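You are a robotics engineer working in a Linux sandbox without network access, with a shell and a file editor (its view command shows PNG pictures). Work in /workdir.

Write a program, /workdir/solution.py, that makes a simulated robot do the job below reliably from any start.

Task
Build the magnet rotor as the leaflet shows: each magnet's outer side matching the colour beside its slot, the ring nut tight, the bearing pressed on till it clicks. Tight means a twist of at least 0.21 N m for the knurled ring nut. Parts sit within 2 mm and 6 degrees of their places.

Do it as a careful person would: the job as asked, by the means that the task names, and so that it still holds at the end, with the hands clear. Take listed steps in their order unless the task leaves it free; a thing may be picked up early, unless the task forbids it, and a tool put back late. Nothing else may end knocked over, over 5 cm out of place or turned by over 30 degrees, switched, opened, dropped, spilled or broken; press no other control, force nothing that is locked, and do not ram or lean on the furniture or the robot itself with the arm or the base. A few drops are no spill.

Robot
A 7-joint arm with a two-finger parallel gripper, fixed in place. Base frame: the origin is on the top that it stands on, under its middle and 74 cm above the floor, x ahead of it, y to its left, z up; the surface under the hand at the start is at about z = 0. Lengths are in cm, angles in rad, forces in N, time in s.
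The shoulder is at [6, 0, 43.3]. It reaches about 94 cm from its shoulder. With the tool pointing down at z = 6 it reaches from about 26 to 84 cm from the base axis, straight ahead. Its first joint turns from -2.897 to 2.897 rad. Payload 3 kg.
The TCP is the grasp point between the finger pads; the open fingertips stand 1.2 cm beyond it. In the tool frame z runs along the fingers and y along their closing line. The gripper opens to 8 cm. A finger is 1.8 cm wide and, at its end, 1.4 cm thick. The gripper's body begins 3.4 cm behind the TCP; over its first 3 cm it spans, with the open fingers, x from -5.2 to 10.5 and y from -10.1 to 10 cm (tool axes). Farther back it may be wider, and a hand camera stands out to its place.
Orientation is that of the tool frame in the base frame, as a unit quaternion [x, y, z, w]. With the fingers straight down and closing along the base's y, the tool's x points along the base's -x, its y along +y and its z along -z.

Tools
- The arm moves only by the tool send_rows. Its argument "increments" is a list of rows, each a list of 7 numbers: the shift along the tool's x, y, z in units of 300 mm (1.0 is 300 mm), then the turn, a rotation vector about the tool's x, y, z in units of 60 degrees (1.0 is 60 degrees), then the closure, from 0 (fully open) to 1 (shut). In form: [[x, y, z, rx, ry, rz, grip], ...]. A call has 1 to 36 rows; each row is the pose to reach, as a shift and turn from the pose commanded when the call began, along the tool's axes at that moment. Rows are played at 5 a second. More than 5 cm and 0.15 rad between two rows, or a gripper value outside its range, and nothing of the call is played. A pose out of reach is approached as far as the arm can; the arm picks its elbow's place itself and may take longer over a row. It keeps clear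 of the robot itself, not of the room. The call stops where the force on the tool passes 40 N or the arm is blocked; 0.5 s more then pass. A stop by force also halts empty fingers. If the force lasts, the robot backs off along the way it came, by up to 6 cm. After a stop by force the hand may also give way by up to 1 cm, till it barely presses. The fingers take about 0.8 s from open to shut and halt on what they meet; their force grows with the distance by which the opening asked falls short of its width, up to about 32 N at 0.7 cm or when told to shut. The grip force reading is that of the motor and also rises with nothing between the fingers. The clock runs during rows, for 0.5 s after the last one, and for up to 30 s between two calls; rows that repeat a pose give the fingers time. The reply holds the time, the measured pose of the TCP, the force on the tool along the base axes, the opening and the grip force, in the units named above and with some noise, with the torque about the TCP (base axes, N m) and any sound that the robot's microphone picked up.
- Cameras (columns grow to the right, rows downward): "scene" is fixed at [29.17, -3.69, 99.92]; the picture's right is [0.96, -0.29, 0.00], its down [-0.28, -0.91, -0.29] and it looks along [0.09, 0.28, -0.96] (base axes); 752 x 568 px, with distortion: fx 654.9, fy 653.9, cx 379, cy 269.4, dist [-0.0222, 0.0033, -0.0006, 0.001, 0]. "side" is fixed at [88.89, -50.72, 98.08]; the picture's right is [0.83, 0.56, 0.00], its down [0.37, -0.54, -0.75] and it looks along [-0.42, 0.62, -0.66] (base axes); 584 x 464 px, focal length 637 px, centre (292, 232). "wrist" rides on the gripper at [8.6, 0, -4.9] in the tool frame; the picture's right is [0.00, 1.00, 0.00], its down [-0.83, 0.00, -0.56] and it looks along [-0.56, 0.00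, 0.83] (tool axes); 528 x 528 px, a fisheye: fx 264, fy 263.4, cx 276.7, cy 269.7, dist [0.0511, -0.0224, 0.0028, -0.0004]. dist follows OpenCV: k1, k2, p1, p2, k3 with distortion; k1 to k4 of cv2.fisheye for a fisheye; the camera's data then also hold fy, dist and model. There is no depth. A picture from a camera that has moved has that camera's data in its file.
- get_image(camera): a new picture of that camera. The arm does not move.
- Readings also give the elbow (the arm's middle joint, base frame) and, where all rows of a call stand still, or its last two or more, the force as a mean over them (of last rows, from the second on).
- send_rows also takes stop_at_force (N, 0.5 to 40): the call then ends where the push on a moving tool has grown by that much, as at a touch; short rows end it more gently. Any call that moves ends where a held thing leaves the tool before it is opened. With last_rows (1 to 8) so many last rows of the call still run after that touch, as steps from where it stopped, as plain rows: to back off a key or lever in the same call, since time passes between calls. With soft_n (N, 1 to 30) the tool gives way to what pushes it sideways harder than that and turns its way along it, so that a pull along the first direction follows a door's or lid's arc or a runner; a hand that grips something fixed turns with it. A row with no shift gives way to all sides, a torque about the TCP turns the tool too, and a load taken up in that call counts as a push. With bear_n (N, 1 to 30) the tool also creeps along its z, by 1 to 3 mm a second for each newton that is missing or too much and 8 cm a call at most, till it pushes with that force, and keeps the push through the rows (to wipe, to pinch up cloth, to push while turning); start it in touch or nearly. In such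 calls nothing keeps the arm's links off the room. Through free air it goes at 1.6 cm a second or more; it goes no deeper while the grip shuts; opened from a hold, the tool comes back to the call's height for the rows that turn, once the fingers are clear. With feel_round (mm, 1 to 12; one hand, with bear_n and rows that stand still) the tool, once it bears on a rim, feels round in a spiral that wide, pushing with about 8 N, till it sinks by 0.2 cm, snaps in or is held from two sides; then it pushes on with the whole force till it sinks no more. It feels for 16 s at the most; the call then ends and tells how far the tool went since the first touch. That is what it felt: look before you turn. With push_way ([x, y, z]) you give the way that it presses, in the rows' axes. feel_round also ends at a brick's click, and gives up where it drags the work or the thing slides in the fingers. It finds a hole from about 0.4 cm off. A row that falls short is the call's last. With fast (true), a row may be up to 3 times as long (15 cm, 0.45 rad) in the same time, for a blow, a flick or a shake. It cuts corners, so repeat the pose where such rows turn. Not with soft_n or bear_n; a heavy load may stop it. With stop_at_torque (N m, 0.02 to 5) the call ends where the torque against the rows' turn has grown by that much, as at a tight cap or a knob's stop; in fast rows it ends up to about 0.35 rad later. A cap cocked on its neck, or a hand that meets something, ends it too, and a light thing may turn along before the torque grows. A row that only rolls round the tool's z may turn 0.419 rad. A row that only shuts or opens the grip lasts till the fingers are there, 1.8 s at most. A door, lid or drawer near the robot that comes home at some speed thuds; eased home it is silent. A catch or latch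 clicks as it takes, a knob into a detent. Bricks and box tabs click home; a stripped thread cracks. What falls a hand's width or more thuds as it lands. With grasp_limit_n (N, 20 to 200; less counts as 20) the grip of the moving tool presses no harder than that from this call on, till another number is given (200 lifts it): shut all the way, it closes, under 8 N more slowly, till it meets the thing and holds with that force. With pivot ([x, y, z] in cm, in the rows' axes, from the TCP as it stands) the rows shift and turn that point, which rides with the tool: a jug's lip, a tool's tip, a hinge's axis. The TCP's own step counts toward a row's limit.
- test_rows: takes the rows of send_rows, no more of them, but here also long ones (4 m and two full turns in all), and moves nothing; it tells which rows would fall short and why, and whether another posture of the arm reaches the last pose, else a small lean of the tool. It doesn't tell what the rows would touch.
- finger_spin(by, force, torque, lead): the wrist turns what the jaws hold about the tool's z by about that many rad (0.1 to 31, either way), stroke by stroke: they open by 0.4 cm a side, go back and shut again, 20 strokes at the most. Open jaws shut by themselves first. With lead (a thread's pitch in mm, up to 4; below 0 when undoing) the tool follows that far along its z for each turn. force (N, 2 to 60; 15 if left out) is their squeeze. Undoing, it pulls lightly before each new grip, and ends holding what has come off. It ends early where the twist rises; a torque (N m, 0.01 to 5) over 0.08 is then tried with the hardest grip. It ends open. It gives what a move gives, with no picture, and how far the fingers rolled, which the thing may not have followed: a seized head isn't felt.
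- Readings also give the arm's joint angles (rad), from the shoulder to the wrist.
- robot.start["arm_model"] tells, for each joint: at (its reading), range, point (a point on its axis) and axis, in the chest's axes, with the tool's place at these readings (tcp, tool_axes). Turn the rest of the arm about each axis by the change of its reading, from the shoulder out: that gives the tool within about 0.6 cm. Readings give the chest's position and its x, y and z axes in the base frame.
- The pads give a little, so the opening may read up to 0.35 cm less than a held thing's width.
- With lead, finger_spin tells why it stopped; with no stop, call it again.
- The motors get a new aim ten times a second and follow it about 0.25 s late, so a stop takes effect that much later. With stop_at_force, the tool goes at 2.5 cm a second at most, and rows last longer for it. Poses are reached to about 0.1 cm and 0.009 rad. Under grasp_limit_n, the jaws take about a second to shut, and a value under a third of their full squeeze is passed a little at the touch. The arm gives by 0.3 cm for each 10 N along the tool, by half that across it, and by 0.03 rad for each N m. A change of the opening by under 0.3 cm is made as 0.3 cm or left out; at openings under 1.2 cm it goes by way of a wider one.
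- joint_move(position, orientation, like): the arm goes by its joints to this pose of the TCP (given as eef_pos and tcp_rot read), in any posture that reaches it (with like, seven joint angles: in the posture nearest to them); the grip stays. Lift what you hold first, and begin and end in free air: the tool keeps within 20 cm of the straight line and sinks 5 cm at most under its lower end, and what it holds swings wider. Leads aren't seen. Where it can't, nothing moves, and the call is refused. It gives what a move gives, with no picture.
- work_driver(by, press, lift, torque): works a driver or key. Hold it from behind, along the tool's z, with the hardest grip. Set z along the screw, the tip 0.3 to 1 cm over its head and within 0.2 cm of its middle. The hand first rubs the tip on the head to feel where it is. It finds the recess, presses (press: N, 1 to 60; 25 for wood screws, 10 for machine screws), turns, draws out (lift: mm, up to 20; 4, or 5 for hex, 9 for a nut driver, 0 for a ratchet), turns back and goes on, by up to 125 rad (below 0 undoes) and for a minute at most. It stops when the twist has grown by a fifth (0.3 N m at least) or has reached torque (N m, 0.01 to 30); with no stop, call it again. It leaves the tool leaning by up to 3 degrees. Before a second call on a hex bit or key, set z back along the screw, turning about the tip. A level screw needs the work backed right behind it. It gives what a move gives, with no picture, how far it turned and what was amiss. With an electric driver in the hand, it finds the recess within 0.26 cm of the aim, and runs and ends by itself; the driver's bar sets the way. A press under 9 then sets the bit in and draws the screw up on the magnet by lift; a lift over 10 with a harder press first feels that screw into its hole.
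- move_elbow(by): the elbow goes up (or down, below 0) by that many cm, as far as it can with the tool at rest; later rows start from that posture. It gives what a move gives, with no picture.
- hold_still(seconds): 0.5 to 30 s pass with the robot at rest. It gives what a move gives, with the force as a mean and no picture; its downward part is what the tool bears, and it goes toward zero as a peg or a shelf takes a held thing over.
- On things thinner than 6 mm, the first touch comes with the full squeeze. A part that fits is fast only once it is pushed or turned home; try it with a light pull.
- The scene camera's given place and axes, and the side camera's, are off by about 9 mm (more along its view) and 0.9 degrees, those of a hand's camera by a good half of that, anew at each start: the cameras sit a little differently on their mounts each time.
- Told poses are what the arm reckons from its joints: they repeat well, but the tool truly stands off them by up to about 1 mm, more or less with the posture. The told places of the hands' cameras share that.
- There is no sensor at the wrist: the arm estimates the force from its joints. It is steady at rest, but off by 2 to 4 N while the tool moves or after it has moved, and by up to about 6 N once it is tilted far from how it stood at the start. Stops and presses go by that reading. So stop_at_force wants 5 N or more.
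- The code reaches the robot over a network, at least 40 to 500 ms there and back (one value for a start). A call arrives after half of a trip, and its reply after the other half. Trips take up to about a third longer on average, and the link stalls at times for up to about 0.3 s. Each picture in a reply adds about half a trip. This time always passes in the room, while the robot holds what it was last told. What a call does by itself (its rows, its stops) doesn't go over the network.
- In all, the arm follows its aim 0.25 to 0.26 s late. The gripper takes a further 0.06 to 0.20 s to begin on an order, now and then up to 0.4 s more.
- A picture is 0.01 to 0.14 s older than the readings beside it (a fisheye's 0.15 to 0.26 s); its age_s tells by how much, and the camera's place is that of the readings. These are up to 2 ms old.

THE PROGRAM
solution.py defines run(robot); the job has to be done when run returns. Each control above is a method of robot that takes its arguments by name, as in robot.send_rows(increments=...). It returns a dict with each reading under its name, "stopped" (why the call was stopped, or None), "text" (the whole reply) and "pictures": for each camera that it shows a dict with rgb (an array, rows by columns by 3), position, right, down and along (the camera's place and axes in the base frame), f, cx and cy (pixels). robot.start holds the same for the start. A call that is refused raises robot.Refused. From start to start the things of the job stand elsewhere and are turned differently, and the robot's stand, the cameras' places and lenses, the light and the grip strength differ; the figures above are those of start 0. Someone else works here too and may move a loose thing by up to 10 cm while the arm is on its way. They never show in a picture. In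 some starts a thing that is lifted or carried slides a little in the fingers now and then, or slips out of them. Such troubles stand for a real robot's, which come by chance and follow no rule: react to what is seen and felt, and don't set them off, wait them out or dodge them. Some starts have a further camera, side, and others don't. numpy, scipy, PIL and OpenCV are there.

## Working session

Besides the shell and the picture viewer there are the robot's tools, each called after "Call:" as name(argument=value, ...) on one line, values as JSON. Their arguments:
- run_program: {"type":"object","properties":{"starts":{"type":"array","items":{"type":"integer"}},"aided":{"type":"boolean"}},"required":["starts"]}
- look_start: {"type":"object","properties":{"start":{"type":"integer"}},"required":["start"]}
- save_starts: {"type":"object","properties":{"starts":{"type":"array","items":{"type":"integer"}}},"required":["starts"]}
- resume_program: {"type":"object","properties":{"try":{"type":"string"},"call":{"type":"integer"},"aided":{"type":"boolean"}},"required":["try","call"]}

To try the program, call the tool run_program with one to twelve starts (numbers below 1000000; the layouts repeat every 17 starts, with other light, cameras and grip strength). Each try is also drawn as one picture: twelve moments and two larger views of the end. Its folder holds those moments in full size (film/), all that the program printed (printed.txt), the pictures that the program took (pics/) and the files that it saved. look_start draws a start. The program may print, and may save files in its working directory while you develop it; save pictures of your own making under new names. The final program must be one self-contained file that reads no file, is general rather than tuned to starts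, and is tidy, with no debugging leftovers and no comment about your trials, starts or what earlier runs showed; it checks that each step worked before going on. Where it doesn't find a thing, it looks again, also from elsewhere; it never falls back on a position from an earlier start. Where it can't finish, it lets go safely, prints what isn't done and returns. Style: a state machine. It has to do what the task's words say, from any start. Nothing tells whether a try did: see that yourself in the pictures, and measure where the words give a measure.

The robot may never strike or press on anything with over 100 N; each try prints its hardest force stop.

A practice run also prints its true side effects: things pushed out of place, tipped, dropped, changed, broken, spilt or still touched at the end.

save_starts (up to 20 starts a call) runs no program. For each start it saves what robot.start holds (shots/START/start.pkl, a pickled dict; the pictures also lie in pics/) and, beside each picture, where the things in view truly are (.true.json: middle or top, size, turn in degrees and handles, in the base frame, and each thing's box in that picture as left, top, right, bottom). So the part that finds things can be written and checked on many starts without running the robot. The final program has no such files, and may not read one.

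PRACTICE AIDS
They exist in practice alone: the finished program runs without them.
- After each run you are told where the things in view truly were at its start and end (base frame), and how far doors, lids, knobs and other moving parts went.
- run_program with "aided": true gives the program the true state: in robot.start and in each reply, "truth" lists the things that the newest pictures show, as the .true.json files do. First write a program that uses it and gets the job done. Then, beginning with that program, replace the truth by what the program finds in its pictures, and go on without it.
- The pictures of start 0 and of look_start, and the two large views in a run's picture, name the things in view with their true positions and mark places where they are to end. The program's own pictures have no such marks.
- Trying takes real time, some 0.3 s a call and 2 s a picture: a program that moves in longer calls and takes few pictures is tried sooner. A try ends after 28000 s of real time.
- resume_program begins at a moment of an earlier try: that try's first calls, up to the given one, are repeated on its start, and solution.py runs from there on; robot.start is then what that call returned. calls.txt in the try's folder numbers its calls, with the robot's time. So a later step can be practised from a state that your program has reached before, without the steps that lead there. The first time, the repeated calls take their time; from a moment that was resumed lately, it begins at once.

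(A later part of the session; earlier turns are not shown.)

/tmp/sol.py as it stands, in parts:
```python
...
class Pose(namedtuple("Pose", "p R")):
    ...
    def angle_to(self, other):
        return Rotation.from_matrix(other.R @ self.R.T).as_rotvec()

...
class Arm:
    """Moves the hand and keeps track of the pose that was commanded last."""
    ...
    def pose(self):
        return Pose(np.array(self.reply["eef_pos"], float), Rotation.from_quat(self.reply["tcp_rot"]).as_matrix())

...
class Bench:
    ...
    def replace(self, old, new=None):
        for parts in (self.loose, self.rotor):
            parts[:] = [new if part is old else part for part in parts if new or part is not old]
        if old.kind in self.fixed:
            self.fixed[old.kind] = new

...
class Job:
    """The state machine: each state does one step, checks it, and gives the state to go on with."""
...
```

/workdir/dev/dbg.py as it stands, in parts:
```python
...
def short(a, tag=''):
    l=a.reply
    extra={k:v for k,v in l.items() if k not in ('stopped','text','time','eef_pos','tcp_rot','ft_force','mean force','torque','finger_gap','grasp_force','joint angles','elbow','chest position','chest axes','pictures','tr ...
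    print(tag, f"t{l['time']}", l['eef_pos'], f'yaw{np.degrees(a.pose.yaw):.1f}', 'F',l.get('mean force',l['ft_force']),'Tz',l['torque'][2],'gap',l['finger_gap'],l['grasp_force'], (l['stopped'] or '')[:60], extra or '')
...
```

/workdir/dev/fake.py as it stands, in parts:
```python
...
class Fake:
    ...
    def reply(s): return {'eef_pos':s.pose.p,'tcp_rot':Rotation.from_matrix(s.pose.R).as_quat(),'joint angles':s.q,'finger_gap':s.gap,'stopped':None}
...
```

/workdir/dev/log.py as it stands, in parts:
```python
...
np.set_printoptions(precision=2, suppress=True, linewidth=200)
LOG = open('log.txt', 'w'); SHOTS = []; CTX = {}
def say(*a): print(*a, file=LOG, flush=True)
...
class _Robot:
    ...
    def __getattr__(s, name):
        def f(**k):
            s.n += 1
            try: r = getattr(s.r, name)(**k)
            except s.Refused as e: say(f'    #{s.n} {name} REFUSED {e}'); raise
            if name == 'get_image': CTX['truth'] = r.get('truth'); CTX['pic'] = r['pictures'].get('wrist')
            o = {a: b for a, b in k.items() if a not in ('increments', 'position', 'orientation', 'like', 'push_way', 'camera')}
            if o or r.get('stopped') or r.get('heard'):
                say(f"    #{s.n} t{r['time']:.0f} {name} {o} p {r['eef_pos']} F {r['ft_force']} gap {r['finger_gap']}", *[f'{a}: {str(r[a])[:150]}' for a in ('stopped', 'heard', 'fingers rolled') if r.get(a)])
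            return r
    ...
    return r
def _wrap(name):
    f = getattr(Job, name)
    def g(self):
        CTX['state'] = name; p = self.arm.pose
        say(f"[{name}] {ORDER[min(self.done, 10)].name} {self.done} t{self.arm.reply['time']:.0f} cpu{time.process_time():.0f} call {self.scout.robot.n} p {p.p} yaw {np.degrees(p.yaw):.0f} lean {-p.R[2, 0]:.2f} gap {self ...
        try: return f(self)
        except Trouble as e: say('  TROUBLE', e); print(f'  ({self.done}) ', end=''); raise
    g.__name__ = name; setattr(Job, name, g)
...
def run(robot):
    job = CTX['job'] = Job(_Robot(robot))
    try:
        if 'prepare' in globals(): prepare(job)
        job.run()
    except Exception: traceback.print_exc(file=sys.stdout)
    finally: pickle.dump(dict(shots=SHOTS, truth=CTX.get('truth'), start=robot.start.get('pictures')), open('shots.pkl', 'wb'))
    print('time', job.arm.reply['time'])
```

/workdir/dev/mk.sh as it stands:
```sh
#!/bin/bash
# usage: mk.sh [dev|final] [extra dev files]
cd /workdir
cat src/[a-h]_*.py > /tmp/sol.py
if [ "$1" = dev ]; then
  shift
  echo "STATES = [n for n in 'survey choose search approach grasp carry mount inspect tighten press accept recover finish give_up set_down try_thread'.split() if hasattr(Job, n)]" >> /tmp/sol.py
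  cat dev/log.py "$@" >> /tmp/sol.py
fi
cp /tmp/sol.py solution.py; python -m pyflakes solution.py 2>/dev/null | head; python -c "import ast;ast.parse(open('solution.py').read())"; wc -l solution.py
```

```bash
cd /workdir && python dev/stats.py 022 2>&1 | cut -c1-260; grep -c TROUBLE runs/022_*/log.txt; grep -h "finger_spin" runs/022_*/log.txt | sed -e 's/p \[.*gap/gap/' | cut -c1-230 | head -50
```

```text
('approach', 'shaft', 0) 8 rej 0 q [0.55 0.56 0.66] like [0.34 0.75 0.93] exy [0.07 0.1  0.12] ez [-0.16 -0.07 -0.07]
('approach', 'shaft', 1) 8 rej 0 q [0.5  0.51 0.66] like [0.31 0.74 0.93] exy [0.07 0.1  0.1 ] ez [-0.16 -0.07 -0.07]
('carry', 'shaft', 0) 8 rej 0 q [0.44 0.5  0.58] like [0.3  0.44 0.88] exy [0.07 0.15 0.17] ez [-0.11 -0.04  0.08]
('carry', 'shaft', 1) 8 rej 0 q [0.48 0.5  0.58] like [0.29 0.44 0.88] exy [0.09 0.14 0.14] ez [-0.1  -0.04  0.15]
('carry', 'shaft', 2) 8 rej 0 q [0.51 0.56 0.62] like [0.3  0.45 0.87] exy [0.08 0.11 0.11] ez [-0.09 -0.06  0.07]
('carry', 'shaft', 3) 8 rej 0 q [0.53 0.58 0.64] like [0.31 0.47 0.87] exy [0.06 0.11 0.14] ez [-0.07 -0.06  0.06]
('inspect', 'shaft', 0) 8 rej 0 q [0.62 0.62 0.69] like [0.37 0.76 0.96] exy [0.08 0.11 0.12] ez [-0.05 -0.01  0.12]
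('inspect', 'shaft', 1) 8 rej 0 q [0.62 0.63 0.69] like [0.37 0.76 0.95] exy [0.08 0.11 0.12] ez [-0.05 -0.01  0.12]
('inspect', 'shaft', 2) 8 rej 0 q [0.43 0.45 0.52] like [0.35 0.76 0.96] exy [0.07 0.11 0.13] ez [0.15 0.27 0.66]
('approach', 'core', 0) 9 rej 0 q [0.59 0.62 0.71] like [0.98 0.98 0.98] exy [0.07 0.1  0.19] ez [0. 0. 0.]
('approach', 'core', 1) 9 rej 0 q [0.59 0.59 0.65] like [0.98 0.98 0.98] exy [0.06 0.1  0.18] ez [0. 0. 0.]
('carry', 'core', 0) 8 rej 0 q [0.61 0.62 0.67] like [0.96 0.96 0.98] exy [0.06 0.12 0.16] ez [-0.04  0.01  0.07]
('carry', 'core', 1) 8 rej 0 q [0.61 0.62 0.66] like [0.96 0.96 0.98] exy [0.06 0.12 0.17] ez [-0.03  0.01  0.08]
('carry', 'core', 2) 8 rej 0 q [0.58 0.6  0.67] like [0.96 0.96 0.98] exy [0.05 0.13 0.19] ez [-0.03  0.01  0.12]
('carry', 'core', 3) 8 rej 0 q [0.58 0.61 0.67] like [0.96 0.96 0.98] exy [0.05 0.13 0.19] ez [-0.03  0.01  0.12]
('inspect', 'core', 0) 8 rej 0 q [0.61 0.64 0.67] like [0.98 0.98 0.98] exy [0.07 0.12 0.16] ez [-0.03  0.03  0.06]
('approach', 'magnet', 0) 49 rej 0 q [0.67 0.77 0.86] like [0.68 0.69 0.8 ] exy [0.05 0.16 0.19] ez [-0.05 -0.05 -0.04]
('approach', 'magnet', 1) 49 rej 0 q [0.7  0.74 0.82] like [0.69 0.69 0.89] exy [0.05 0.14 0.19] ez [-0.05 -0.05 -0.04]
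('carry', 'magnet', 0) 48 rej 0 q [0.66 0.74 0.82] like [0.46 0.57 0.74] exy [0.07 0.14 0.2 ] ez [-0.09  0.02  0.13]
('carry', 'magnet', 1) 48 rej 0 q [0.71 0.76 0.84] like [0.49 0.49 0.74] exy [0.07 0.14 0.19] ez [-0.09  0.03  0.21]
('approach', 'plate', 0) 9 rej 0 q [0.78 0.8  0.86] like [1. 1. 1.] exy [0.06 0.1  0.12] ez [0. 0. 0.]
('approach', 'plate', 1) 9 rej 0 q [0.66 0.73 0.8 ] like [1. 1. 1.] exy [0.07 0.1  0.11] ez [0. 0. 0.]
('carry', 'plate', 0) 8 rej 0 q [0.51 0.6  0.7 ] like [0.98 0.99 1.  ] exy [0.05 0.1  0.13] ez [-0.07 -0.03  0.05]
('carry', 'plate', 1) 8 rej 0 q [0.65 0.66 0.69] like [0.98 0.99 1.  ] exy [0.04 0.13 0.14] ez [-0.17 -0.03  0.06]
('carry', 'plate', 2) 8 rej 0 q [0.64 0.65 0.69] like [0.98 0.99 1.  ] exy [0.07 0.17 0.23] ez [-0.09  0.01  0.03]
('carry', 'plate', 3) 8 rej 0 q [0.63 0.65 0.73] like [0.98 0.99 1.  ] exy [0.08 0.2  0.23] ez [-0.16 -0.    0.03]
('inspect', 'plate', 0) 8 rej 0 q [0.77 0.77 0.82] like [0.99 0.99 1.  ] exy [0.06 0.16 0.22] ez [-0.15  0.02  0.07]
('approach', 'ring nut', 0) 9 rej 0 q [0.6  0.66 0.79] like [0.96 0.98 1.  ] exy [0.1  0.18 0.18] ez [0. 0. 0.]
('approach', 'ring nut', 1) 9 rej 0 q [0.59 0.61 0.71] like [0.3  0.6  0.98] exy [0.09 0.17 0.18] ez [0. 0. 0.]
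('carry', 'ring nut', 0) 8 rej 0 q [0.51 0.55 0.57] like [0.93 0.94 0.97] exy [0.07 0.12 0.14] ez [-0.04  0.    0.07]
('carry', 'ring nut', 1) 8 rej 0 q [0.57 0.61 0.69] like [0.94 0.96 0.99] exy [0.09 0.12 0.15] ez [-0.01  0.02  0.08]
('carry', 'ring nut', 2) 8 rej 0 q [0.58 0.58 0.67] like [0.94 0.95 1.  ] exy [0.07 0.14 0.18] ez [-0.04  0.01  0.08]
('carry', 'ring nut', 3) 8 rej 0 q [0.58 0.58 0.68] like [0.94 0.97 1.  ] exy [0.07 0.15 0.21] ez [-0.04  0.01  0.08]
('inspect', 'ring nut', 0) 16 rej 0 q [0.53 0.56 0.69] like [0.9  0.91 0.94] exy [0.06 0.11 0.13] ez [-0.14 -0.08  0.02]
('approach', 'bearing', 0) 8 rej 0 q [0.55 0.68 0.88] like [0.99 0.99 0.99] exy [0.09 0.13 0.14] ez [0. 0. 0.]
('approach', 'bearing', 1) 8 rej 0 q [0.66 0.73 0.82] like [0.66 0.84 0.99] exy [0.07 0.12 0.14] ez [0. 0. 0.]
('carry', 'bearing', 0) 8 rej 0 q [0.54 0.57 0.61] like [0.95 0.96 0.99] exy [0.06 0.12 0.16] ez [0.   0.04 0.08]
('carry', 'bearing', 1) 8 rej 0 q [0.54 0.59 0.65] like [0.9  0.93 0.99] exy [0.05 0.13 0.16] ez [0.01 0.04 0.09]
('carry', 'bearing', 2) 8 rej 0 q [0.56 0.57 0.64] like [0.9  0.95 0.99] exy [0.07 0.16 0.16] ez [-0.06  0.07  0.12]
('carry', 'bearing', 3) 8 rej 0 q [0.59 0.62 0.66] like [0.91 0.94 0.99] exy [0.06 0.15 0.15] ez [-0.05  0.07  0.1 ]
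('inspect', 'bearing', 0) 8 rej 0 q [0.74 0.75 0.77] like [0.44 0.49 0.83] exy [0.06 0.09 0.12] ez [-0.04  0.03  0.08]
mount core {'t': 8}
mount magnet {'t': 36, 'tt': 7, 'ttttt': 3, 'ttt': 1, 'tttt': 1}
mount plate {'t': 7, 'tf': 1}
mount ring nut {'t': 7, 'tf': 1}
mount bearing {'ttf': 4, 'ttf(snap)': 2, 'tt': 1, 't': 1}
height shaft {'1.2': 7, '1.3': 1}
height core {'5.2': 7, '5.1': 1}
height magnet {'5.2': 29, '5.6': 7, '5.3': 4, '5.5': 8}
height plate {'8.2': 6, '8.0': 1, '8.1': 1}
height ring nut {'9.5': 4, '8.9': 5, '9.4': 4, '8.8': 2, '9.0': 1}
height bearing {'10.7': 6, '10.5': 1, '10.6': 1}
[('start1000', 'magnet', 'tb'), ('start1000', 'magnet', 'tb'), ('start1000', 'bearing', 'tbbb(snap)'), ('start1006', 'bearing', 'tb'), ('start1043', 'bearing', 'tbb(snap)'), ('start1058', 'magnet', 'tb'), ('start1058', 'bearing', 'tbb(snap)'), ('start14', 'mag
runs/022_start1000/log.txt:0
runs/022_start1006/log.txt:2
runs/022_start1043/log.txt:0
runs/022_start1058/log.txt:0
runs/022_start14/log.txt:0
runs/022_start16/log.txt:0
runs/022_start19/log.txt:0
runs/022_start21/log.txt:2
    #337 t609 finger_spin {'by': 25, 'force': 15, 'torque': 0.3, 'lead': 1.0} gap 4.22 fingers rolled: 18.5
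    #341 t675 finger_spin {'by': 25, 'force': 15, 'torque': 0.3, 'lead': 1.0} gap 4.22 fingers rolled: 15.708
    #343 t740 finger_spin {'by': 25, 'force': 15, 'torque': 0.3, 'lead': 1.0} gap 4.22 fingers rolled: 8.674
    #345 t811 finger_spin {'by': 25, 'force': 15, 'torque': 0.26, 'lead': 1.0} gap 4.22 fingers rolled: 16.406
    #347 t864 finger_spin {'by': 25, 'force': 15, 'torque': 0.26, 'lead': 1.0} gap 4.19 stopped: the twist at the wrist rose to the torque asked for fingers rolled: 7.679
    #429 t789 finger_spin {'by': 25, 'force': 15, 'torque': 0.3, 'lead': 1.0} gap 4.22 fingers rolled: 18.151
    #434 t857 finger_spin {'by': 25, 'force': 15, 'torque': 0.3, 'lead': 1.0} gap 4.22 fingers rolled: 15.708
    #436 t895 finger_spin {'by': 25, 'force': 15, 'torque': 0.3, 'lead': 1.0} gap 4.22 stopped: the twist at the wrist rose to the torque asked for fingers rolled: 4.224
    #335 t559 finger_spin {'by': 25, 'force': 15, 'torque': 0.3, 'lead': 1.0} gap 4.23 fingers rolled: 17.977
    #338 t622 finger_spin {'by': 25, 'force': 15, 'torque': 0.3, 'lead': 1.0} gap 4.23 fingers rolled: 15.708
    #340 t659 finger_spin {'by': 25, 'force': 15, 'torque': 0.3, 'lead': 1.0} gap 4.26 stopped: the twist at the wrist rose to the torque asked for fingers rolled: 4.224
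    #326 t585 finger_spin {'by': 25, 'force': 15, 'torque': 0.3, 'lead': 1.0} gap 4.2 fingers rolled: 18.5
    #329 t651 finger_spin {'by': 25, 'force': 15, 'torque': 0.3, 'lead': 1.0} gap 4.2 fingers rolled: 15.708
    #331 t688 finger_spin {'by': 25, 'force': 15, 'torque': 0.3, 'lead': 1.0} gap 4.26 stopped: the twist at the wrist rose to the torque asked for fingers rolled: 3.665
    #335 t572 finger_spin {'by': 25, 'force': 15, 'torque': 0.3, 'lead': 1.0} gap 4.22 fingers rolled: 18.5
    #337 t633 finger_spin {'by': 25, 'force': 15, 'torque': 0.3, 'lead': 1.0} gap 4.22 fingers rolled: 15.708
    #340 t671 finger_spin {'by': 25, 'force': 15, 'torque': 0.3, 'lead': 1.0} gap 4.29 stopped: the twist at the wrist rose to the torque asked for fingers rolled: 3.648
    #356 t690 finger_spin {'by': 25, 'force': 15, 'torque': 0.3, 'lead': 1.0} gap 4.18 fingers rolled: 18.151
    #361 t756 finger_spin {'by': 25, 'force': 15, 'torque': 0.3, 'lead': 1.0} gap 4.2 fingers rolled: 15.708
    #364 t794 finger_spin {'by': 25, 'force': 15, 'torque': 0.3, 'lead': 1.0} gap 4.26 stopped: the twist at the wrist rose to the torque asked for fingers rolled: 4.224
    #339 t591 finger_spin {'by': 25, 'force': 15, 'torque': 0.3, 'lead': 1.0} gap 4.18 fingers rolled: 17.977
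    #342 t655 finger_spin {'by': 25, 'force': 15, 'torque': 0.3, 'lead': 1.0} gap 4.18 fingers rolled: 15.708
    #346 t705 finger_spin {'by': 25, 'force': 15, 'torque': 0.3, 'lead': 1.0} gap 4.18 stopped: the twist at the wrist rose to the torque asked for fingers rolled: 7.103
    #420 t707 finger_spin {'by': 25, 'force': 15, 'torque': 0.3, 'lead': 1.0} gap 4.23 fingers rolled: 18.5
    #422 t769 finger_spin {'by': 25, 'force': 15, 'torque': 0.3, 'lead': 1.0} gap 4.23 fingers rolled: 15.708
    #425 t834 finger_spin {'by': 25, 'force': 15, 'torque': 0.3, 'lead': 1.0} gap 4.28 fingers rolled: 7.784
    #427 t895 finger_spin {'by': 25, 'force': 15, 'torque': 0.26, 'lead': 1.0} gap 4.23 fingers rolled: 14.137
    #429 t933 finger_spin {'by': 25, 'force': 15, 'torque': 0.26, 'lead': 1.0} gap 4.26 stopped: the twist at the wrist rose to the torque asked for fingers rolled: 3.648
```

View /workdir/runs/022_start21/film.png

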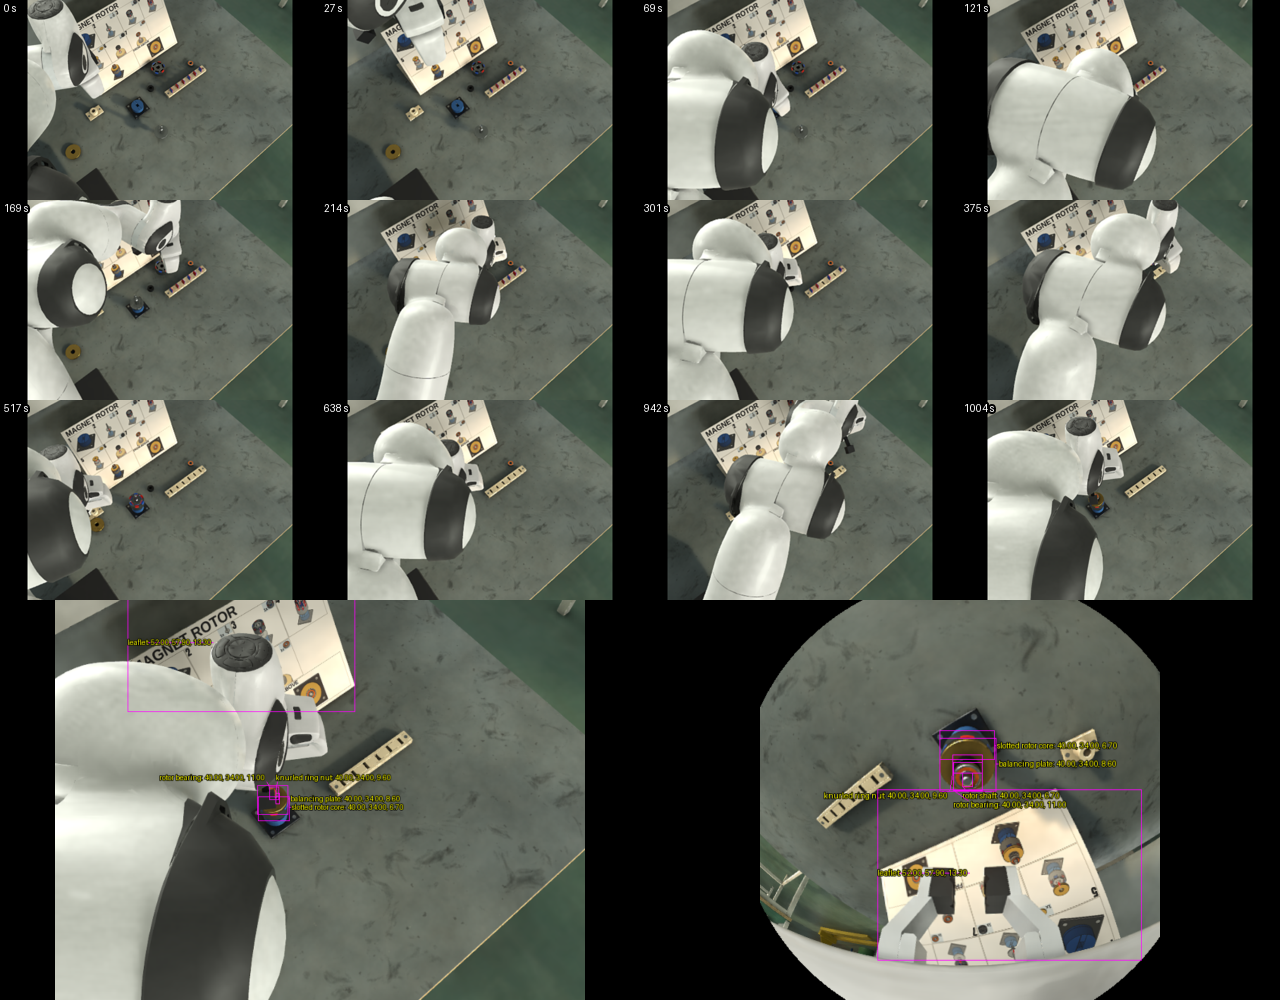

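```bash
cd /workdir && dev/mk.sh final && cp solution.py /tmp/final_023.py && cp -r src /tmp/src_023 && grep -n "truth\|open(\|pickle" solution.py; tail -5 solution.py
```

```text
1918 solution.py
            print(f"The hand could not be cleared: {trouble}")


def run(robot):
    Job(robot).run()
```

Call:
run_program(starts=[101,102,103,104,105,106,107,108,109,110,111,112])

```text
start 101: the program ran to its end; ended at 726 s after 430 calls; force stops 0; side effects: none; picture: runs/023_start101/film.png
truly, at the start (base frame, cm): rotor shaft middle [21.5, 25.4, 6.3], turned 4.0 degrees; balancing plate middle [20.3, 25.1, 0.4], turned -35.0 degrees; slotted rotor core middle [39.7, 33.0, 1.5], turned 107.0 degrees; rotor magnet middle [50.0, 21.0, 1.9], turned 0.0 degrees; rotor magnet middle [53.2, 21.0, 1.9], turned -180.0 degrees; rotor magnet middle [56.4, 21.0, 1.9], turned -180.0 degrees; rotor magnet middle [59.6, 21.0, 1.9], turned 0.0 degrees; rotor magnet middle [62.8, 21.0, 1.9], turned -180.0 degrees; rotor magnet middle [66.0, 21.0, 1.9], turned 0.0 degrees; knurled ring nut middle [56.0, 35.3, 0.6], turned 106.0 degrees; rotor bearing middle [50.3, 34.6, 0.4], turned -126.0 degrees
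truly, at the end (base frame, cm): rotor shaft middle [35.0, 24.0, 6.7], turned -1.0 degrees; balancing plate middle [20.2, 25.0, 0.4], turned -36.0 degrees; slotted rotor core middle [35.0, 24.0, 6.7], turned 121.0 degrees; rotor magnet middle [33.9, 25.8, 6.7], turned 121.0 degrees; rotor magnet middle [36.1, 22.2, 6.7], turned 121.0 degrees; rotor magnet middle [34.0, 22.2, 6.7], turned -119.0 degrees; rotor magnet middle [37.1, 24.1, 6.7], turned 1.0 degrees; rotor magnet middle [36.0, 25.9, 6.7], turned -119.0 degrees; rotor magnet middle [32.9, 24.0, 6.7], turned 1.0 degrees; knurled ring nut middle [56.0, 35.3, 0.6], turned 106.0 degrees; rotor bearing middle [50.3, 34.6, 0.4], turned -126.0 degrees; leaflet middle [39.3, 55.3, 13.3], turned 8.0 degrees
grasp: the arm was stopped: stopped in row 4: the held thing left the tool; the commanded pose is now the measured one
A view is left out: the arm can't reach its aim
A view is left out: the arm can't reach its aim
A view is left out: the arm can't reach its aim
A view is left out: the arm can't reach its aim
A view is left out: the arm can't reach its aim
A view is left out: the arm can't reach its aim
A view is left out: the arm can't reach its aim
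A view is left out: the arm can't reach its aim
A view is left out: the arm can't reach its aim
A view is left out: the arm can't reach its aim
A view is left out: the arm can't reach its aim
A view is left out: the arm can't reach its aim
A view is left out: the arm can't reach its aim
A view is left out: the arm can't reach its aim
search: the plate is not to be found
recover: the arm can't reach its aim
recover: the arm can't reach its aim
recover: the arm can't reach its aim
recover: the arm can't reach its aim
recover: the arm can't reach its aim
recover: the arm can't reach its aim
recover: the arm can't reach its aim
recover: the arm can't reach its aim
recover: the arm can't reach its aim
recover: the arm can't reach its aim
Not done: plate, ring nut, bearing
The hand could not be cleared: the arm can't reach its aim

start 102: the program ran to its end; ended at 798 s after 415 calls; force stops 0; side effects: none; picture: runs/023_start102/film.png
truly, at the start (base frame, cm): rotor shaft middle [25.7, 21.5, 5.5], turned 20.0 degrees; balancing plate middle [20.1, 30.5, 0.4], turned 9.0 degrees; slotted rotor core middle [5.1, 39.0, 1.5], turned -148.0 degrees; rotor magnet middle [55.0, 26.0, 1.9], turned 0.0 degrees; rotor magnet middle [58.2, 26.0, 1.9], turned -180.0 degrees; rotor magnet middle [61.4, 26.0, 1.9], turned -180.0 degrees; rotor magnet middle [64.6, 26.0, 1.9], turned 0.0 degrees; rotor magnet middle [67.8, 26.0, 1.9], turned -180.0 degrees; rotor magnet middle [71.0, 26.0, 1.9], turned 0.0 degrees; knurled ring nut middle [57.0, 36.6, 0.6], turned -40.0 degrees; rotor bearing middle [63.5, 39.0, 0.4], turned -22.0 degrees
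truly, at the end (base frame, cm): rotor shaft middle [40.0, 29.0, 6.7], turned 2.0 degrees; balancing plate middle [40.0, 29.0, 8.6], turned -49.0 degrees; slotted rotor core middle [40.0, 29.0, 6.7], turned -178.0 degrees; rotor magnet middle [38.9, 30.8, 6.7], turned -58.0 degrees; rotor magnet middle [41.1, 27.2, 6.7], turned -58.0 degrees; rotor magnet middle [42.1, 29.1, 6.7], turned -178.0 degrees; rotor magnet middle [39.0, 27.1, 6.7], turned 62.0 degrees; rotor magnet middle [37.9, 28.9, 6.7], turned -178.0 degrees; rotor magnet middle [41.0, 30.8, 6.7], turned 62.0 degrees; knurled ring nut middle [40.0, 29.0, 9.6], turned -39.0 degrees; rotor bearing middle [40.0, 29.0, 11.0], turned -20.0 degrees; leaflet middle [33.7, 59.5, 13.3], turned -8.0 degrees
The rotor is built.

start 103: the program ran to its end; ended at 922 s after 509 calls; force stops 0; side effects: none; picture: runs/023_start103/film.png
truly, at the start (base frame, cm): rotor shaft middle [30.4, -12.0, 5.5], turned -73.0 degrees; balancing plate middle [30.2, 0.0, 0.4], turned 58.0 degrees; slotted rotor core middle [26.6, -22.0, 1.5], turned -85.0 degrees; rotor magnet middle [21.0, -50.0, 1.9], turned -90.0 degrees; rotor magnet middle [21.0, -53.2, 1.9], turned 90.0 degrees; rotor magnet middle [21.0, -56.4, 1.9], turned 90.0 degrees; rotor magnet middle [21.0, -59.6, 1.9], turned -90.0 degrees; rotor magnet middle [21.0, -62.8, 1.9], turned 90.0 degrees; rotor magnet middle [21.0, -66.0, 1.9], turned -90.0 degrees; knurled ring nut middle [22.5, -40.7, 0.6], turned 147.0 degrees; rotor bearing middle [38.9, -58.8, 0.4], turned 3.0 degrees; leaflet middle [55.8, -36.9, 13.3], turned -84.0 degrees
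truly, at the end (base frame, cm): rotor shaft middle [24.0, -35.0, 6.7], turned -93.0 degrees; balancing plate middle [24.0, -35.0, 8.6], turned -7.0 degrees; slotted rotor core middle [24.0, -35.0, 6.7], turned -152.0 degrees; rotor magnet middle [22.2, -33.9, 6.7], turned -31.0 degrees; rotor magnet middle [25.8, -34.0, 6.7], turned -152.0 degrees; rotor magnet middle [23.9, -37.1, 6.7], turned 89.0 degrees; rotor magnet middle [25.8, -36.1, 6.7], turned -32.0 degrees; rotor magnet middle [24.0, -32.9, 6.7], turned 89.0 degrees; rotor magnet middle [22.1, -35.9, 6.7], turned -152.0 degrees; knurled ring nut middle [24.0, -35.0, 9.6], turned 145.0 degrees; rotor bearing middle [24.0, -35.0, 11.0], turned 3.0 degrees; leaflet middle [55.8, -36.9, 13.3], turned -84.0 degrees
carry: the arm was stopped: the held thing left the tool; the commanded pose is now the measured one
The rotor is built.

start 104: the program ran to its end; ended at 887 s after 415 calls; force stops 0; side effects: none; picture: runs/023_start104/film.png
truly, at the start (base frame, cm): rotor shaft middle [22.2, 31.3, 5.5], turned -141.0 degrees; balancing plate middle [9.7, 37.1, 0.4], turned 99.0 degrees; slotted rotor core middle [55.8, 20.9, 1.5], turned 26.0 degrees; rotor magnet middle [55.0, 31.0, 1.9], turned 0.0 degrees; rotor magnet middle [58.2, 31.0, 1.9], turned -180.0 degrees; rotor magnet middle [61.4, 31.0, 1.9], turned -180.0 degrees; rotor magnet middle [64.6, 31.0, 1.9], turned 0.0 degrees; rotor magnet middle [67.8, 31.0, 1.9], turned -180.0 degrees; rotor magnet middle [71.0, 31.0, 1.9], turned 0.0 degrees; knurled ring nut middle [56.9, 41.2, 0.6], turned -167.0 degrees; rotor bearing middle [63.3, 42.8, 0.4], turned -151.0 degrees; leaflet middle [49.5, 59.8, 13.3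], turned 3.0 degrees
truly, at the end (base frame, cm): rotor shaft middle [40.0, 34.0, 6.7], turned -178.0 degrees; balancing plate middle [40.0, 34.0, 8.6], turned 44.0 degrees; slotted rotor core middle [40.0, 34.0, 6.7], turned 65.0 degrees; rotor magnet middle [38.8, 35.7, 6.7], turned -55.0 degrees; rotor magnet middle [41.2, 32.3, 6.7], turned -55.0 degrees; rotor magnet middle [42.0, 34.1, 6.7], turned -175.0 degrees; rotor magnet middle [39.1, 32.1, 6.7], turned 65.0 degrees; rotor magnet middle [37.9, 33.8, 6.7], turned -175.0 degrees; rotor magnet middle [40.9, 35.9, 6.7], turned 65.0 degrees; knurled ring nut middle [40.0, 34.0, 9.6], turned -165.0 degrees; rotor bearing middle [40.0, 34.0, 11.0], turned -151.0 degrees; leaflet middle [49.5, 59.8, 13.3], turned 3.0 degrees
The rotor is built.

start 105: the program ran to its end; ended at 1070 s after 519 calls; force stops 0; side effects: none; picture: runs/023_start105/film.png
truly, at the start (base frame, cm): rotor shaft middle [20.9, 32.6, 5.5], turned 102.0 degrees; balancing plate middle [33.3, 8.1, 0.4], turned 128.0 degrees; slotted rotor core middle [58.0, 14.7, 1.5], turned -69.0 degrees; rotor magnet middle [65.0, 21.0, 1.9], turned 0.0 degrees; rotor magnet middle [68.2, 21.0, 1.9], turned -180.0 degrees; rotor magnet middle [71.4, 21.0, 1.9], turned -180.0 degrees; rotor magnet middle [74.6, 21.0, 1.9], turned 0.0 degrees; rotor magnet middle [77.8, 21.0, 1.9], turned -180.0 degrees; rotor magnet middle [81.0, 21.0, 1.9], turned 0.0 degrees; knurled ring nut middle [60.7, 38.1, 0.6], turned 93.0 degrees; rotor bearing middle [71.8, 28.7, 0.4], turned 67.0 degrees; leaflet middle [55.2, 56.1, 13.3], turned 5.0 degrees
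truly, at the end (base frame, cm): rotor shaft middle [50.0, 24.0, 6.7], turned -180.0 degrees; balancing plate middle [50.0, 24.0, 8.6], turned 131.0 degrees; slotted rotor core middle [50.0, 24.1, 6.7], turned -58.0 degrees; rotor magnet middle [51.0, 25.9, 6.7], turned 63.0 degrees; rotor magnet middle [48.9, 25.8, 6.7], turned -58.0 degrees; rotor magnet middle [47.9, 24.0, 6.7], turned -178.0 degrees; rotor magnet middle [51.1, 22.3, 6.7], turned -58.0 degrees; rotor magnet middle [52.1, 24.2, 6.7], turned -178.0 degrees; rotor magnet middle [49.0, 22.2, 6.7], turned 62.0 degrees; knurled ring nut middle [50.0, 24.0, 9.6], turned 65.0 degrees; rotor bearing middle [50.0, 24.0, 11.0], turned 67.0 degrees; leaflet middle [55.2, 56.1, 13.3], turned 5.0 degrees
carry: the arm was stopped: the held thing left the tool; the commanded pose is now the measured one
set_down: the arm was stopped: stopped in row 5: the held thing left the tool; the commanded pose is now the measured one
The rotor is built.

start 106: the program ran to its end; ended at 981 s after 511 calls; force stops 0; side effects: none; picture: runs/023_start106/film.png
truly, at the start (base frame, cm): rotor shaft middle [40.5, 19.5, 5.5], turned -150.0 degrees; balancing plate middle [10.2, 34.6, 0.4], turned -1.0 degrees; slotted rotor core middle [57.3, 42.7, 1.5], turned -81.0 degrees; rotor magnet middle [55.0, 31.0, 1.9], turned 0.0 degrees; rotor magnet middle [58.2, 31.0, 1.9], turned -180.0 degrees; rotor magnet middle [61.4, 31.0, 1.9], turned -180.0 degrees; rotor magnet middle [64.6, 31.0, 1.9], turned 0.0 degrees; rotor magnet middle [67.8, 31.0, 1.9], turned -180.0 degrees; rotor magnet middle [71.0, 31.0, 1.9], turned 0.0 degrees; knurled ring nut middle [49.3, 37.6, 0.6], turned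 -30.0 degrees; rotor bearing middle [70.6, 36.5, 0.4], turned -32.0 degrees
truly, at the end (base frame, cm): rotor shaft middle [40.0, 34.0, 6.7], turned -3.0 degrees; balancing plate middle [40.0, 34.0, 8.6], turned -33.0 degrees; slotted rotor core middle [40.0, 34.0, 6.7], turned -122.0 degrees; rotor magnet middle [39.0, 35.8, 6.7], turned 118.0 degrees; rotor magnet middle [38.9, 32.2, 6.7], turned -122.0 degrees; rotor magnet middle [40.9, 32.2, 6.7], turned 118.0 degrees; rotor magnet middle [37.9, 34.1, 6.7], turned -2.0 degrees; rotor magnet middle [41.1, 35.8, 6.7], turned -122.0 degrees; rotor magnet middle [42.1, 33.9, 6.7], turned -2.0 degrees; knurled ring nut middle [40.0, 34.0, 9.6], turned -33.0 degrees; rotor bearing middle [40.0, 34.0, 11.0], turned -63.0 degrees; leaflet middle [52.0, 57.9, 13.3], turned 1.0 degrees
inspect: the magnet does not show on the rotor
The rotor is built.

start 107: the program ran to its end; ended at 181 s after 73 calls; force stops 0; side effects: none; picture: runs/023_start107/film.png
truly, at the start (base frame, cm): rotor shaft middle [44.9, 5.0, 5.5], turned -154.0 degrees; balancing plate middle [57.0, 5.6, 0.4], turned -60.0 degrees; slotted rotor core middle [37.8, 16.0, 1.5], turned 163.0 degrees; rotor magnet middle [60.8, -17.0, 1.9], turned -45.0 degrees; rotor magnet middle [63.1, -19.2, 1.9], turned 135.0 degrees; rotor magnet middle [65.3, -21.5, 1.9], turned 135.0 degrees; rotor magnet middle [67.6, -23.8, 1.9], turned -45.0 degrees; rotor magnet middle [69.9, -26.0, 1.9], turned 135.0 degrees; rotor magnet middle [72.1, -28.3, 1.9], turned -45.0 degrees; knurled ring nut middle [59.6, -10.1, 0.6], turned -131.0 degrees; rotor bearing middle [76.1, -13.1, 0.4], turned -19.0 degrees
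truly, at the end (base frame, cm): rotor shaft middle [52.3, -4.2, 6.7], turned 136.0 degrees; balancing plate middle [57.0, 5.6, 0.4], turned -60.0 degrees; slotted rotor core middle [37.8, 16.0, 1.5], turned 163.0 degrees; rotor magnet middle [60.8, -17.0, 1.9], turned -45.0 degrees; rotor magnet middle [63.1, -19.2, 1.9], turned 135.0 degrees; rotor magnet middle [65.3, -21.5, 1.9], turned 135.0 degrees; rotor magnet middle [67.6, -23.8, 1.9], turned -45.0 degrees; rotor magnet middle [69.9, -26.0, 1.9], turned 135.0 degrees; rotor magnet middle [72.1, -28.3, 1.9], turned -45.0 degrees; knurled ring nut middle [59.6, -10.1, 0.6], turned -131.0 degrees; rotor bearing middle [76.1, -13.1, 0.4], turned -19.0 degrees; leaflet middle [81.4, 6.8, 13.3], turned -49.0 degrees
approach: the arm can't reach its aim
approach: no free way for the arm
approach: no free way for the arm
approach: no free way for the arm
approach: no free way for the arm
approach: no free way for the arm
approach: no free way for the arm
approach: no free way for the arm
approach: no free way for the arm
approach: no free way for the arm
approach: no free way for the arm
approach: no free way for the arm
approach: no free way for the arm
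approach: no free way for the arm
approach: no free way for the arm
Not done: core, magnet, magnet, magnet, magnet, magnet, magnet, plate, ring nut, bearing

start 108: the program ran to its end; ended at 1310 s after 566 calls; force stops 0; side effects: none; picture: runs/023_start108/film.png
truly, at the start (base frame, cm): rotor shaft middle [35.9, 43.3, 5.5], turned -173.0 degrees; balancing plate middle [27.5, 33.1, 0.4], turned 134.0 degrees; slotted rotor core middle [29.1, 20.4, 1.5], turned 173.0 degrees; rotor magnet middle [55.0, 31.0, 1.9], turned 0.0 degrees; rotor magnet middle [58.2, 31.0, 1.9], turned -180.0 degrees; rotor magnet middle [61.4, 31.0, 1.9], turned -180.0 degrees; rotor magnet middle [64.6, 31.0, 1.9], turned 0.0 degrees; rotor magnet middle [67.8, 31.0, 1.9], turned -180.0 degrees; rotor magnet middle [71.0, 31.0, 1.9], turned 0.0 degrees; knurled ring nut middle [45.8, 45.3, 0.6], turned -27.0 degrees; rotor bearing middle [59.1, 50.8, 0.4], turned -60.0 degrees
truly, at the end (base frame, cm): rotor shaft middle [27.1, 48.8, 2.1], turned 90.0 degrees; balancing plate middle [27.5, 33.1, 0.4], turned 134.0 degrees; slotted rotor core middle [29.1, 20.4, 1.5], turned 173.0 degrees; rotor magnet middle [55.0, 31.0, 1.9], turned 0.0 degrees; rotor magnet middle [58.2, 31.0, 1.9], turned -180.0 degrees; rotor magnet middle [61.4, 31.0, 1.9], turned -180.0 degrees; rotor magnet middle [64.6, 31.0, 1.9], turned 0.0 degrees; rotor magnet middle [67.8, 31.0, 1.9], turned -180.0 degrees; rotor magnet middle [71.0, 31.0, 1.9], turned 0.0 degrees; knurled ring nut middle [45.8, 45.3, 0.6], turned -27.0 degrees; rotor bearing middle [59.1, 50.8, 0.4], turned -60.0 degrees
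carry: the arm was stopped: the held thing left the tool; the commanded pose is now the measured one
choose: the hand can't get at the shaft
A view is left out: the arm can't reach its aim
A view is left out: the arm can't reach its aim
A view is left out: the arm can't reach its aim
A view is left out: the arm can't reach its aim
A view is left out: the arm can't reach its aim
search: the shaft is not to be found
A view is left out: the arm can't reach its aim
A view is left out: the arm can't reach its aim
A view is left out: the arm can't reach its aim
A view is left out: the arm can't reach its aim
search: the shaft is not to be found
A view is left out: the arm can't reach its aim
search: the shaft is not to be found
A view is left out: the arm can't reach its aim
A view is left out: the arm can't reach its aim
A view is left out: the arm can't reach its aim
A view is left out: the arm can't reach its aim
search: the shaft is not to be found
Not done: shaft, core, magnet, magnet, magnet, magnet, magnet, magnet, plate, ring nut, bearing

start 109: the program ran to its end; ended at 360 s after 163 calls; force stops 0; side effects: none; picture: runs/023_start109/film.png
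truly, at the start (base frame, cm): rotor shaft middle [31.2, 42.2, 5.5], turned 23.0 degrees; balancing plate middle [17.0, 24.5, 0.4], turned -10.0 degrees; slotted rotor core middle [33.7, 14.0, 1.5], turned 161.0 degrees; rotor magnet middle [45.0, 26.0, 1.9], turned 0.0 degrees; rotor magnet middle [48.2, 26.0, 1.9], turned -180.0 degrees; rotor magnet middle [51.4, 26.0, 1.9], turned -180.0 degrees; rotor magnet middle [54.6, 26.0, 1.9], turned 0.0 degrees; rotor magnet middle [57.8, 26.0, 1.9], turned -180.0 degrees; rotor magnet middle [61.0, 26.0, 1.9], turned 0.0 degrees; knurled ring nut middle [40.9, 36.4, 0.6], turned 113.0 degrees; rotor bearing middle [48.8, 35.3, 0.4], turned 97.0 degrees; leaflet middle [33.1, 59.8, 13.3], turned 4.0 degrees
truly, at the end (base frame, cm): rotor shaft middle [30.0, 29.0, 6.7], turned -3.0 degrees; balancing plate middle [17.0, 24.5, 0.4], turned -10.0 degrees; slotted rotor core middle [25.3, 12.3, 1.5], turned 162.0 degrees; rotor magnet middle [45.0, 26.0, 1.9], turned 0.0 degrees; rotor magnet middle [48.2, 26.0, 1.9], turned -180.0 degrees; rotor magnet middle [51.4, 26.0, 1.9], turned -180.0 degrees; rotor magnet middle [54.6, 26.0, 1.9], turned 0.0 degrees; rotor magnet middle [57.8, 26.0, 1.9], turned -180.0 degrees; rotor magnet middle [61.0, 26.0, 1.9], turned 0.0 degrees; knurled ring nut middle [40.9, 36.4, 0.6], turned 113.0 degrees; rotor bearing middle [48.8, 35.3, 0.4], turned 97.0 degrees
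approach: the core is not where it was
approach: the arm can't reach its aim
approach: the arm can't reach its aim
approach: the arm can't reach its aim
approach: the arm can't reach its aim
approach: the arm can't reach its aim
approach: the arm can't reach its aim
approach: the arm can't reach its aim
approach: the arm can't reach its aim
approach: the arm can't reach its aim
approach: the arm can't reach its aim
approach: the arm can't reach its aim
approach: the arm can't reach its aim
approach: the arm can't reach its aim
approach: the arm can't reach its aim
Not done: core, magnet, magnet, magnet, magnet, magnet, magnet, plate, ring nut, bearing

start 110: the program ran to its end; ended at 803 s after 433 calls; force stops 0; side effects: none; picture: runs/023_start110/film.png
truly, at the start (base frame, cm): rotor shaft middle [53.5, -4.2, 5.5], turned 153.0 degrees; balancing plate middle [33.9, 22.6, 0.4], turned -63.0 degrees; slotted rotor core middle [33.7, -7.7, 1.5], turned 147.0 degrees; rotor magnet middle [53.7, -24.1, 1.9], turned -45.0 degrees; rotor magnet middle [56.0, -26.3, 1.9], turned 135.0 degrees; rotor magnet middle [58.3, -28.6, 1.9], turned 135.0 degrees; rotor magnet middle [60.5, -30.8, 1.9], turned -45.0 degrees; rotor magnet middle [62.8, -33.1, 1.9], turned 135.0 degrees; rotor magnet middle [65.0, -35.4, 1.9], turned -45.0 degrees; knurled ring nut middle [63.2, -21.3, 0.6], turned -52.0 degrees; rotor bearing middle [72.7, -20.7, 0.4], turned -87.0 degrees; leaflet middle [71.0, 8.0, 13.3], turned -52.0 degrees
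truly, at the end (base frame, cm): rotor shaft middle [45.2, -11.3, 6.7], turned 135.0 degrees; balancing plate middle [45.2, -11.4, 8.6], turned -136.0 degrees; slotted rotor core middle [45.3, -11.4, 6.7], turned 136.0 degrees; rotor magnet middle [44.7, -13.4, 6.7], turned -104.0 degrees; rotor magnet middle [45.8, -9.3, 6.7], turned -104.0 degrees; rotor magnet middle [46.8, -12.8, 6.7], turned 136.0 degrees; rotor magnet middle [47.3, -10.8, 6.7], turned 17.0 degrees; rotor magnet middle [43.7, -9.9, 6.7], turned 137.0 degrees; rotor magnet middle [43.3, -12.0, 6.7], turned 16.0 degrees; knurled ring nut middle [45.2, -11.3, 9.6], turned -66.0 degrees; rotor bearing middle [45.2, -11.3, 11.0], turned -131.0 degrees; leaflet middle [71.0, 8.0, 13.3], turned -52.0 degrees
grasp: the arm was stopped: stopped in row 4: the held thing left the tool; the commanded pose is now the measured one
The rotor is built.

start 111: the program ran to its end; ended at 179 s after 72 calls; force stops 0; side effects: none; picture: runs/023_start111/film.png
truly, at the start (base frame, cm): rotor shaft middle [21.3, 33.9, 5.5], turned -126.0 degrees; balancing plate middle [9.7, 48.3, 0.4], turned 36.0 degrees; slotted rotor core middle [37.0, 21.9, 1.5], turned 106.0 degrees; rotor magnet middle [55.0, 31.0, 1.9], turned 0.0 degrees; rotor magnet middle [58.2, 31.0, 1.9], turned -180.0 degrees; rotor magnet middle [61.4, 31.0, 1.9], turned -180.0 degrees; rotor magnet middle [64.6, 31.0, 1.9], turned 0.0 degrees; rotor magnet middle [67.8, 31.0, 1.9], turned -180.0 degrees; rotor magnet middle [71.0, 31.0, 1.9], turned 0.0 degrees; knurled ring nut middle [46.8, 33.0, 0.6], turned -59.0 degrees; rotor bearing middle [56.8, 40.4, 0.4], turned 101.0 degrees; leaflet middle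 [36.2, 66.6, 13.3], turned 1.0 degrees
truly, at the end (base frame, cm): rotor shaft middle [40.0, 34.0, 6.7], turned 178.0 degrees; balancing plate middle [9.7, 48.3, 0.4], turned 36.0 degrees; slotted rotor core middle [37.0, 21.9, 1.5], turned 106.0 degrees; rotor magnet middle [55.0, 31.0, 1.9], turned 0.0 degrees; rotor magnet middle [58.2, 31.0, 1.9], turned -180.0 degrees; rotor magnet middle [61.4, 31.0, 1.9], turned -180.0 degrees; rotor magnet middle [64.6, 31.0, 1.9], turned 0.0 degrees; rotor magnet middle [67.8, 31.0, 1.9], turned -180.0 degrees; rotor magnet middle [71.0, 31.0, 1.9], turned 0.0 degrees; knurled ring nut middle [46.8, 33.0, 0.6], turned -59.0 degrees; rotor bearing middle [56.8, 40.4, 0.4], turned 101.0 degrees; leaflet middle [36.2, 66.6, 13.3], turned 1.0 degrees
approach: the arm can't reach its aim
approach: no free way for the arm
approach: no free way for the arm
approach: no free way for the arm
approach: no free way for the arm
approach: no free way for the arm
approach: no free way for the arm
approach: no free way for the arm
approach: no free way for the arm
approach: no free way for the arm
approach: no free way for the arm
approach: no free way for the arm
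approach: no free way for the arm
approach: no free way for the arm
approach: no free way for the arm
Not done: core, magnet, magnet, magnet, magnet, magnet, magnet, plate, ring nut, bearing

start 112: the program ran to its end; ended at 1402 s after 685 calls; force stops 0; side effects: none; picture: runs/023_start112/film.png
truly, at the start (base frame, cm): rotor shaft middle [48.2, -19.6, 5.5], turned -115.0 degrees; balancing plate middle [37.0, 13.4, 0.4], turned 131.0 degrees; slotted rotor core middle [27.8, 6.1, 1.5], turned 20.0 degrees; rotor magnet middle [60.8, -17.0, 1.9], turned -45.0 degrees; rotor magnet middle [63.1, -19.2, 1.9], turned 135.0 degrees; rotor magnet middle [65.3, -21.5, 1.9], turned 135.0 degrees; rotor magnet middle [67.6, -23.8, 1.9], turned -45.0 degrees; rotor magnet middle [69.9, -26.0, 1.9], turned 135.0 degrees; rotor magnet middle [72.1, -28.3, 1.9], turned -45.0 degrees; knurled ring nut middle [65.2, -4.0, 0.6], turned 112.0 degrees; rotor bearing middle [74.0, -4.1, 0.4], turned -90.0 degrees
truly, at the end (base frame, cm): rotor shaft middle [52.3, -4.3, 6.7], turned -47.0 degrees; balancing plate middle [52.3, -4.3, 8.6], turned 84.0 degrees; slotted rotor core middle [52.3, -4.3, 6.7], turned 12.0 degrees; rotor magnet middle [51.6, -6.3, 6.7], turned -108.0 degrees; rotor magnet middle [52.9, -2.3, 6.7], turned -108.0 degrees; rotor magnet middle [50.9, -2.7, 6.7], turned 132.0 degrees; rotor magnet middle [50.2, -4.7, 6.7], turned 12.0 degrees; rotor magnet middle [53.7, -5.8, 6.7], turned 132.0 degrees; rotor magnet middle [54.3, -3.8, 6.7], turned 12.0 degrees; knurled ring nut middle [52.3, -4.3, 9.6], turned 124.0 degrees; rotor bearing middle [52.3, -4.3, 11.0], turned -135.0 degrees; leaflet middle [78.5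, 13.1, 13.3], turned -51.0 degrees
grasp: the arm was stopped: stopped in row 4: the held thing left the tool; the commanded pose is now the measured one
carry: the arm was stopped: the held thing left the tool; the commanded pose is now the measured one
carry: the arm was stopped: the held thing left the tool; the commanded pose is now the measured one
The rotor is built.
```

```bash
cd /workdir && ls runs/023_start107 && tail -14 runs/023_start107/calls.txt | cut -c1-400; echo; tail -12 runs/023_start111/calls.txt | cut -c1-400
```

```text
calls.txt
film
film.png
pics
printed.txt
solution.py
60 156.3 s send_rows
61 158.2 s send_rows
62 160.1 s send_rows
63 162.0 s send_rows
64 163.6 s send_rows
65 165.1 s send_rows
66 165.6 s get_image
67 166.7 s send_rows
68 168.0 s send_rows
69 168.5 s get_image
70 177.8 s send_rows
71 179.4 s send_rows
72 180.4 s send_rows
73 181.3 s send_rows

61 161.2 s send_rows
62 163.2 s send_rows
63 164.7 s send_rows
64 165.9 s send_rows
65 166.4 s get_image
66 167.4 s send_rows
67 168.7 s send_rows
68 169.2 s get_image
69 176.4 s send_rows
70 177.3 s send_rows
71 178.2 s send_rows
72 179.1 s send_rows
```

```bash
cd /workdir && sed -n '85,125p' runs/023_start109/calls.txt | cut -c1-250
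```

```text
85 199.5 s send_rows
86 199.9 s get_image
87 203.3 s send_rows
88 205.6 s joint_move
89 207.9 s joint_move
90 210.2 s joint_move
91 213.0 s joint_move
92 214.4 s send_rows
93 214.8 s get_image
94 216.1 s send_rows
95 218.7 s joint_move
96 220.1 s send_rows
97 220.5 s get_image
98 221.8 s send_rows
99 224.4 s joint_move
100 225.8 s send_rows
101 226.2 s get_image
102 227.5 s send_rows
103 230.2 s joint_move
104 231.5 s send_rows
105 231.9 s get_image
106 240.2 s send_rows
107 242.5 s send_rows
108 243.3 s send_rows
109 244.1 s send_rows
110 244.9 s send_rows
111 253.3 s send_rows
112 254.0 s send_rows
113 254.8 s send_rows
114 255.6 s send_rows
115 262.8 s send_rows
116 263.5 s send_rows
117 264.3 s send_rows
118 265.1 s send_rows
119 272.3 s send_rows
120 273.1 s send_rows
121 273.9 s send_rows
122 274.7 s send_rows
123 281.2 s send_rows
124 281.9 s send_rows
125 282.7 s send_rows
```

```bash
cd /workdir && python - <<'E'
s=open('dev/log.py').read()
s=s.replace("""            if name == 'get_image': CTX['truth']""","""            print(s.n, name, f"t{r['time']:.1f}", r['eef_pos'], r['tcp_rot'], 'q', r['joint angles'], 'rows', len(k.get('increments', [])), np.round(np.array(k['increments'][-1][:3]) * 30, 2) if 'increments' in k else [np.round(k[a], 2) for a in ('position', 'like') if a in k], {a: b for a, b in r.items() if a not in KNOWN} if name != 'get_image' else '', file=FULL, flush=True)
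            if name == 'get_image': CTX['truth']""")
s=s.replace("LOG = open('log.txt', 'w');","LOG = open('log.txt', 'w'); FULL = open('full.txt', 'w'); KNOWN = ('time', 'eef_pos', 'tcp_rot', 'ft_force', 'torque', 'finger_gap', 'grasp_force', 'joint angles', 'elbow', 'chest position', 'chest axes', 'text', 'pictures', 'truth', 'stopped');")
s=s.replace("def _wrap(name):","""_move = Arm.move
def move(self, goal, *a, **k):
    try: return _move(self, goal, *a, **k)
    except Trouble as e:
        say('  MOVE FAILED', e, 'goal', goal.p, f'yaw {np.degrees(goal.yaw):.0f} lean {-goal.R[2, 0]:.2f}', 'at', self.pose.p, 'off', np.linalg.norm(self.pose.angle_to(goal)).round(3), 'q', self.joints, '|'.join(f.name for f in traceback.extract_stack()[-6:-1]))
        if 'reach its' in str(e): say('   TEXT', self.reply['text'][:700].replace('\\n', ' | '))
        raise
Arm.move = move
def _wrap(name):""")
s=s.replace("start=robot.start.get('pictures'))","start=robot.start.get('pictures'), model=robot.start['arm_model'], chest=robot.start['chest position'])")
open('dev/log.py','w').write(s)
open('dev/short.py','w').write("""
Job.PATIENCE = 2
def prepare(job):
    acc = Job.accept
    def accept(self):
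        n = acc(self); return self.finish if self.done >= 2 else n
    Job.accept = accept
""")
E
dev/mk.sh dev dev/short.py
```

```text
2026 solution.py
```

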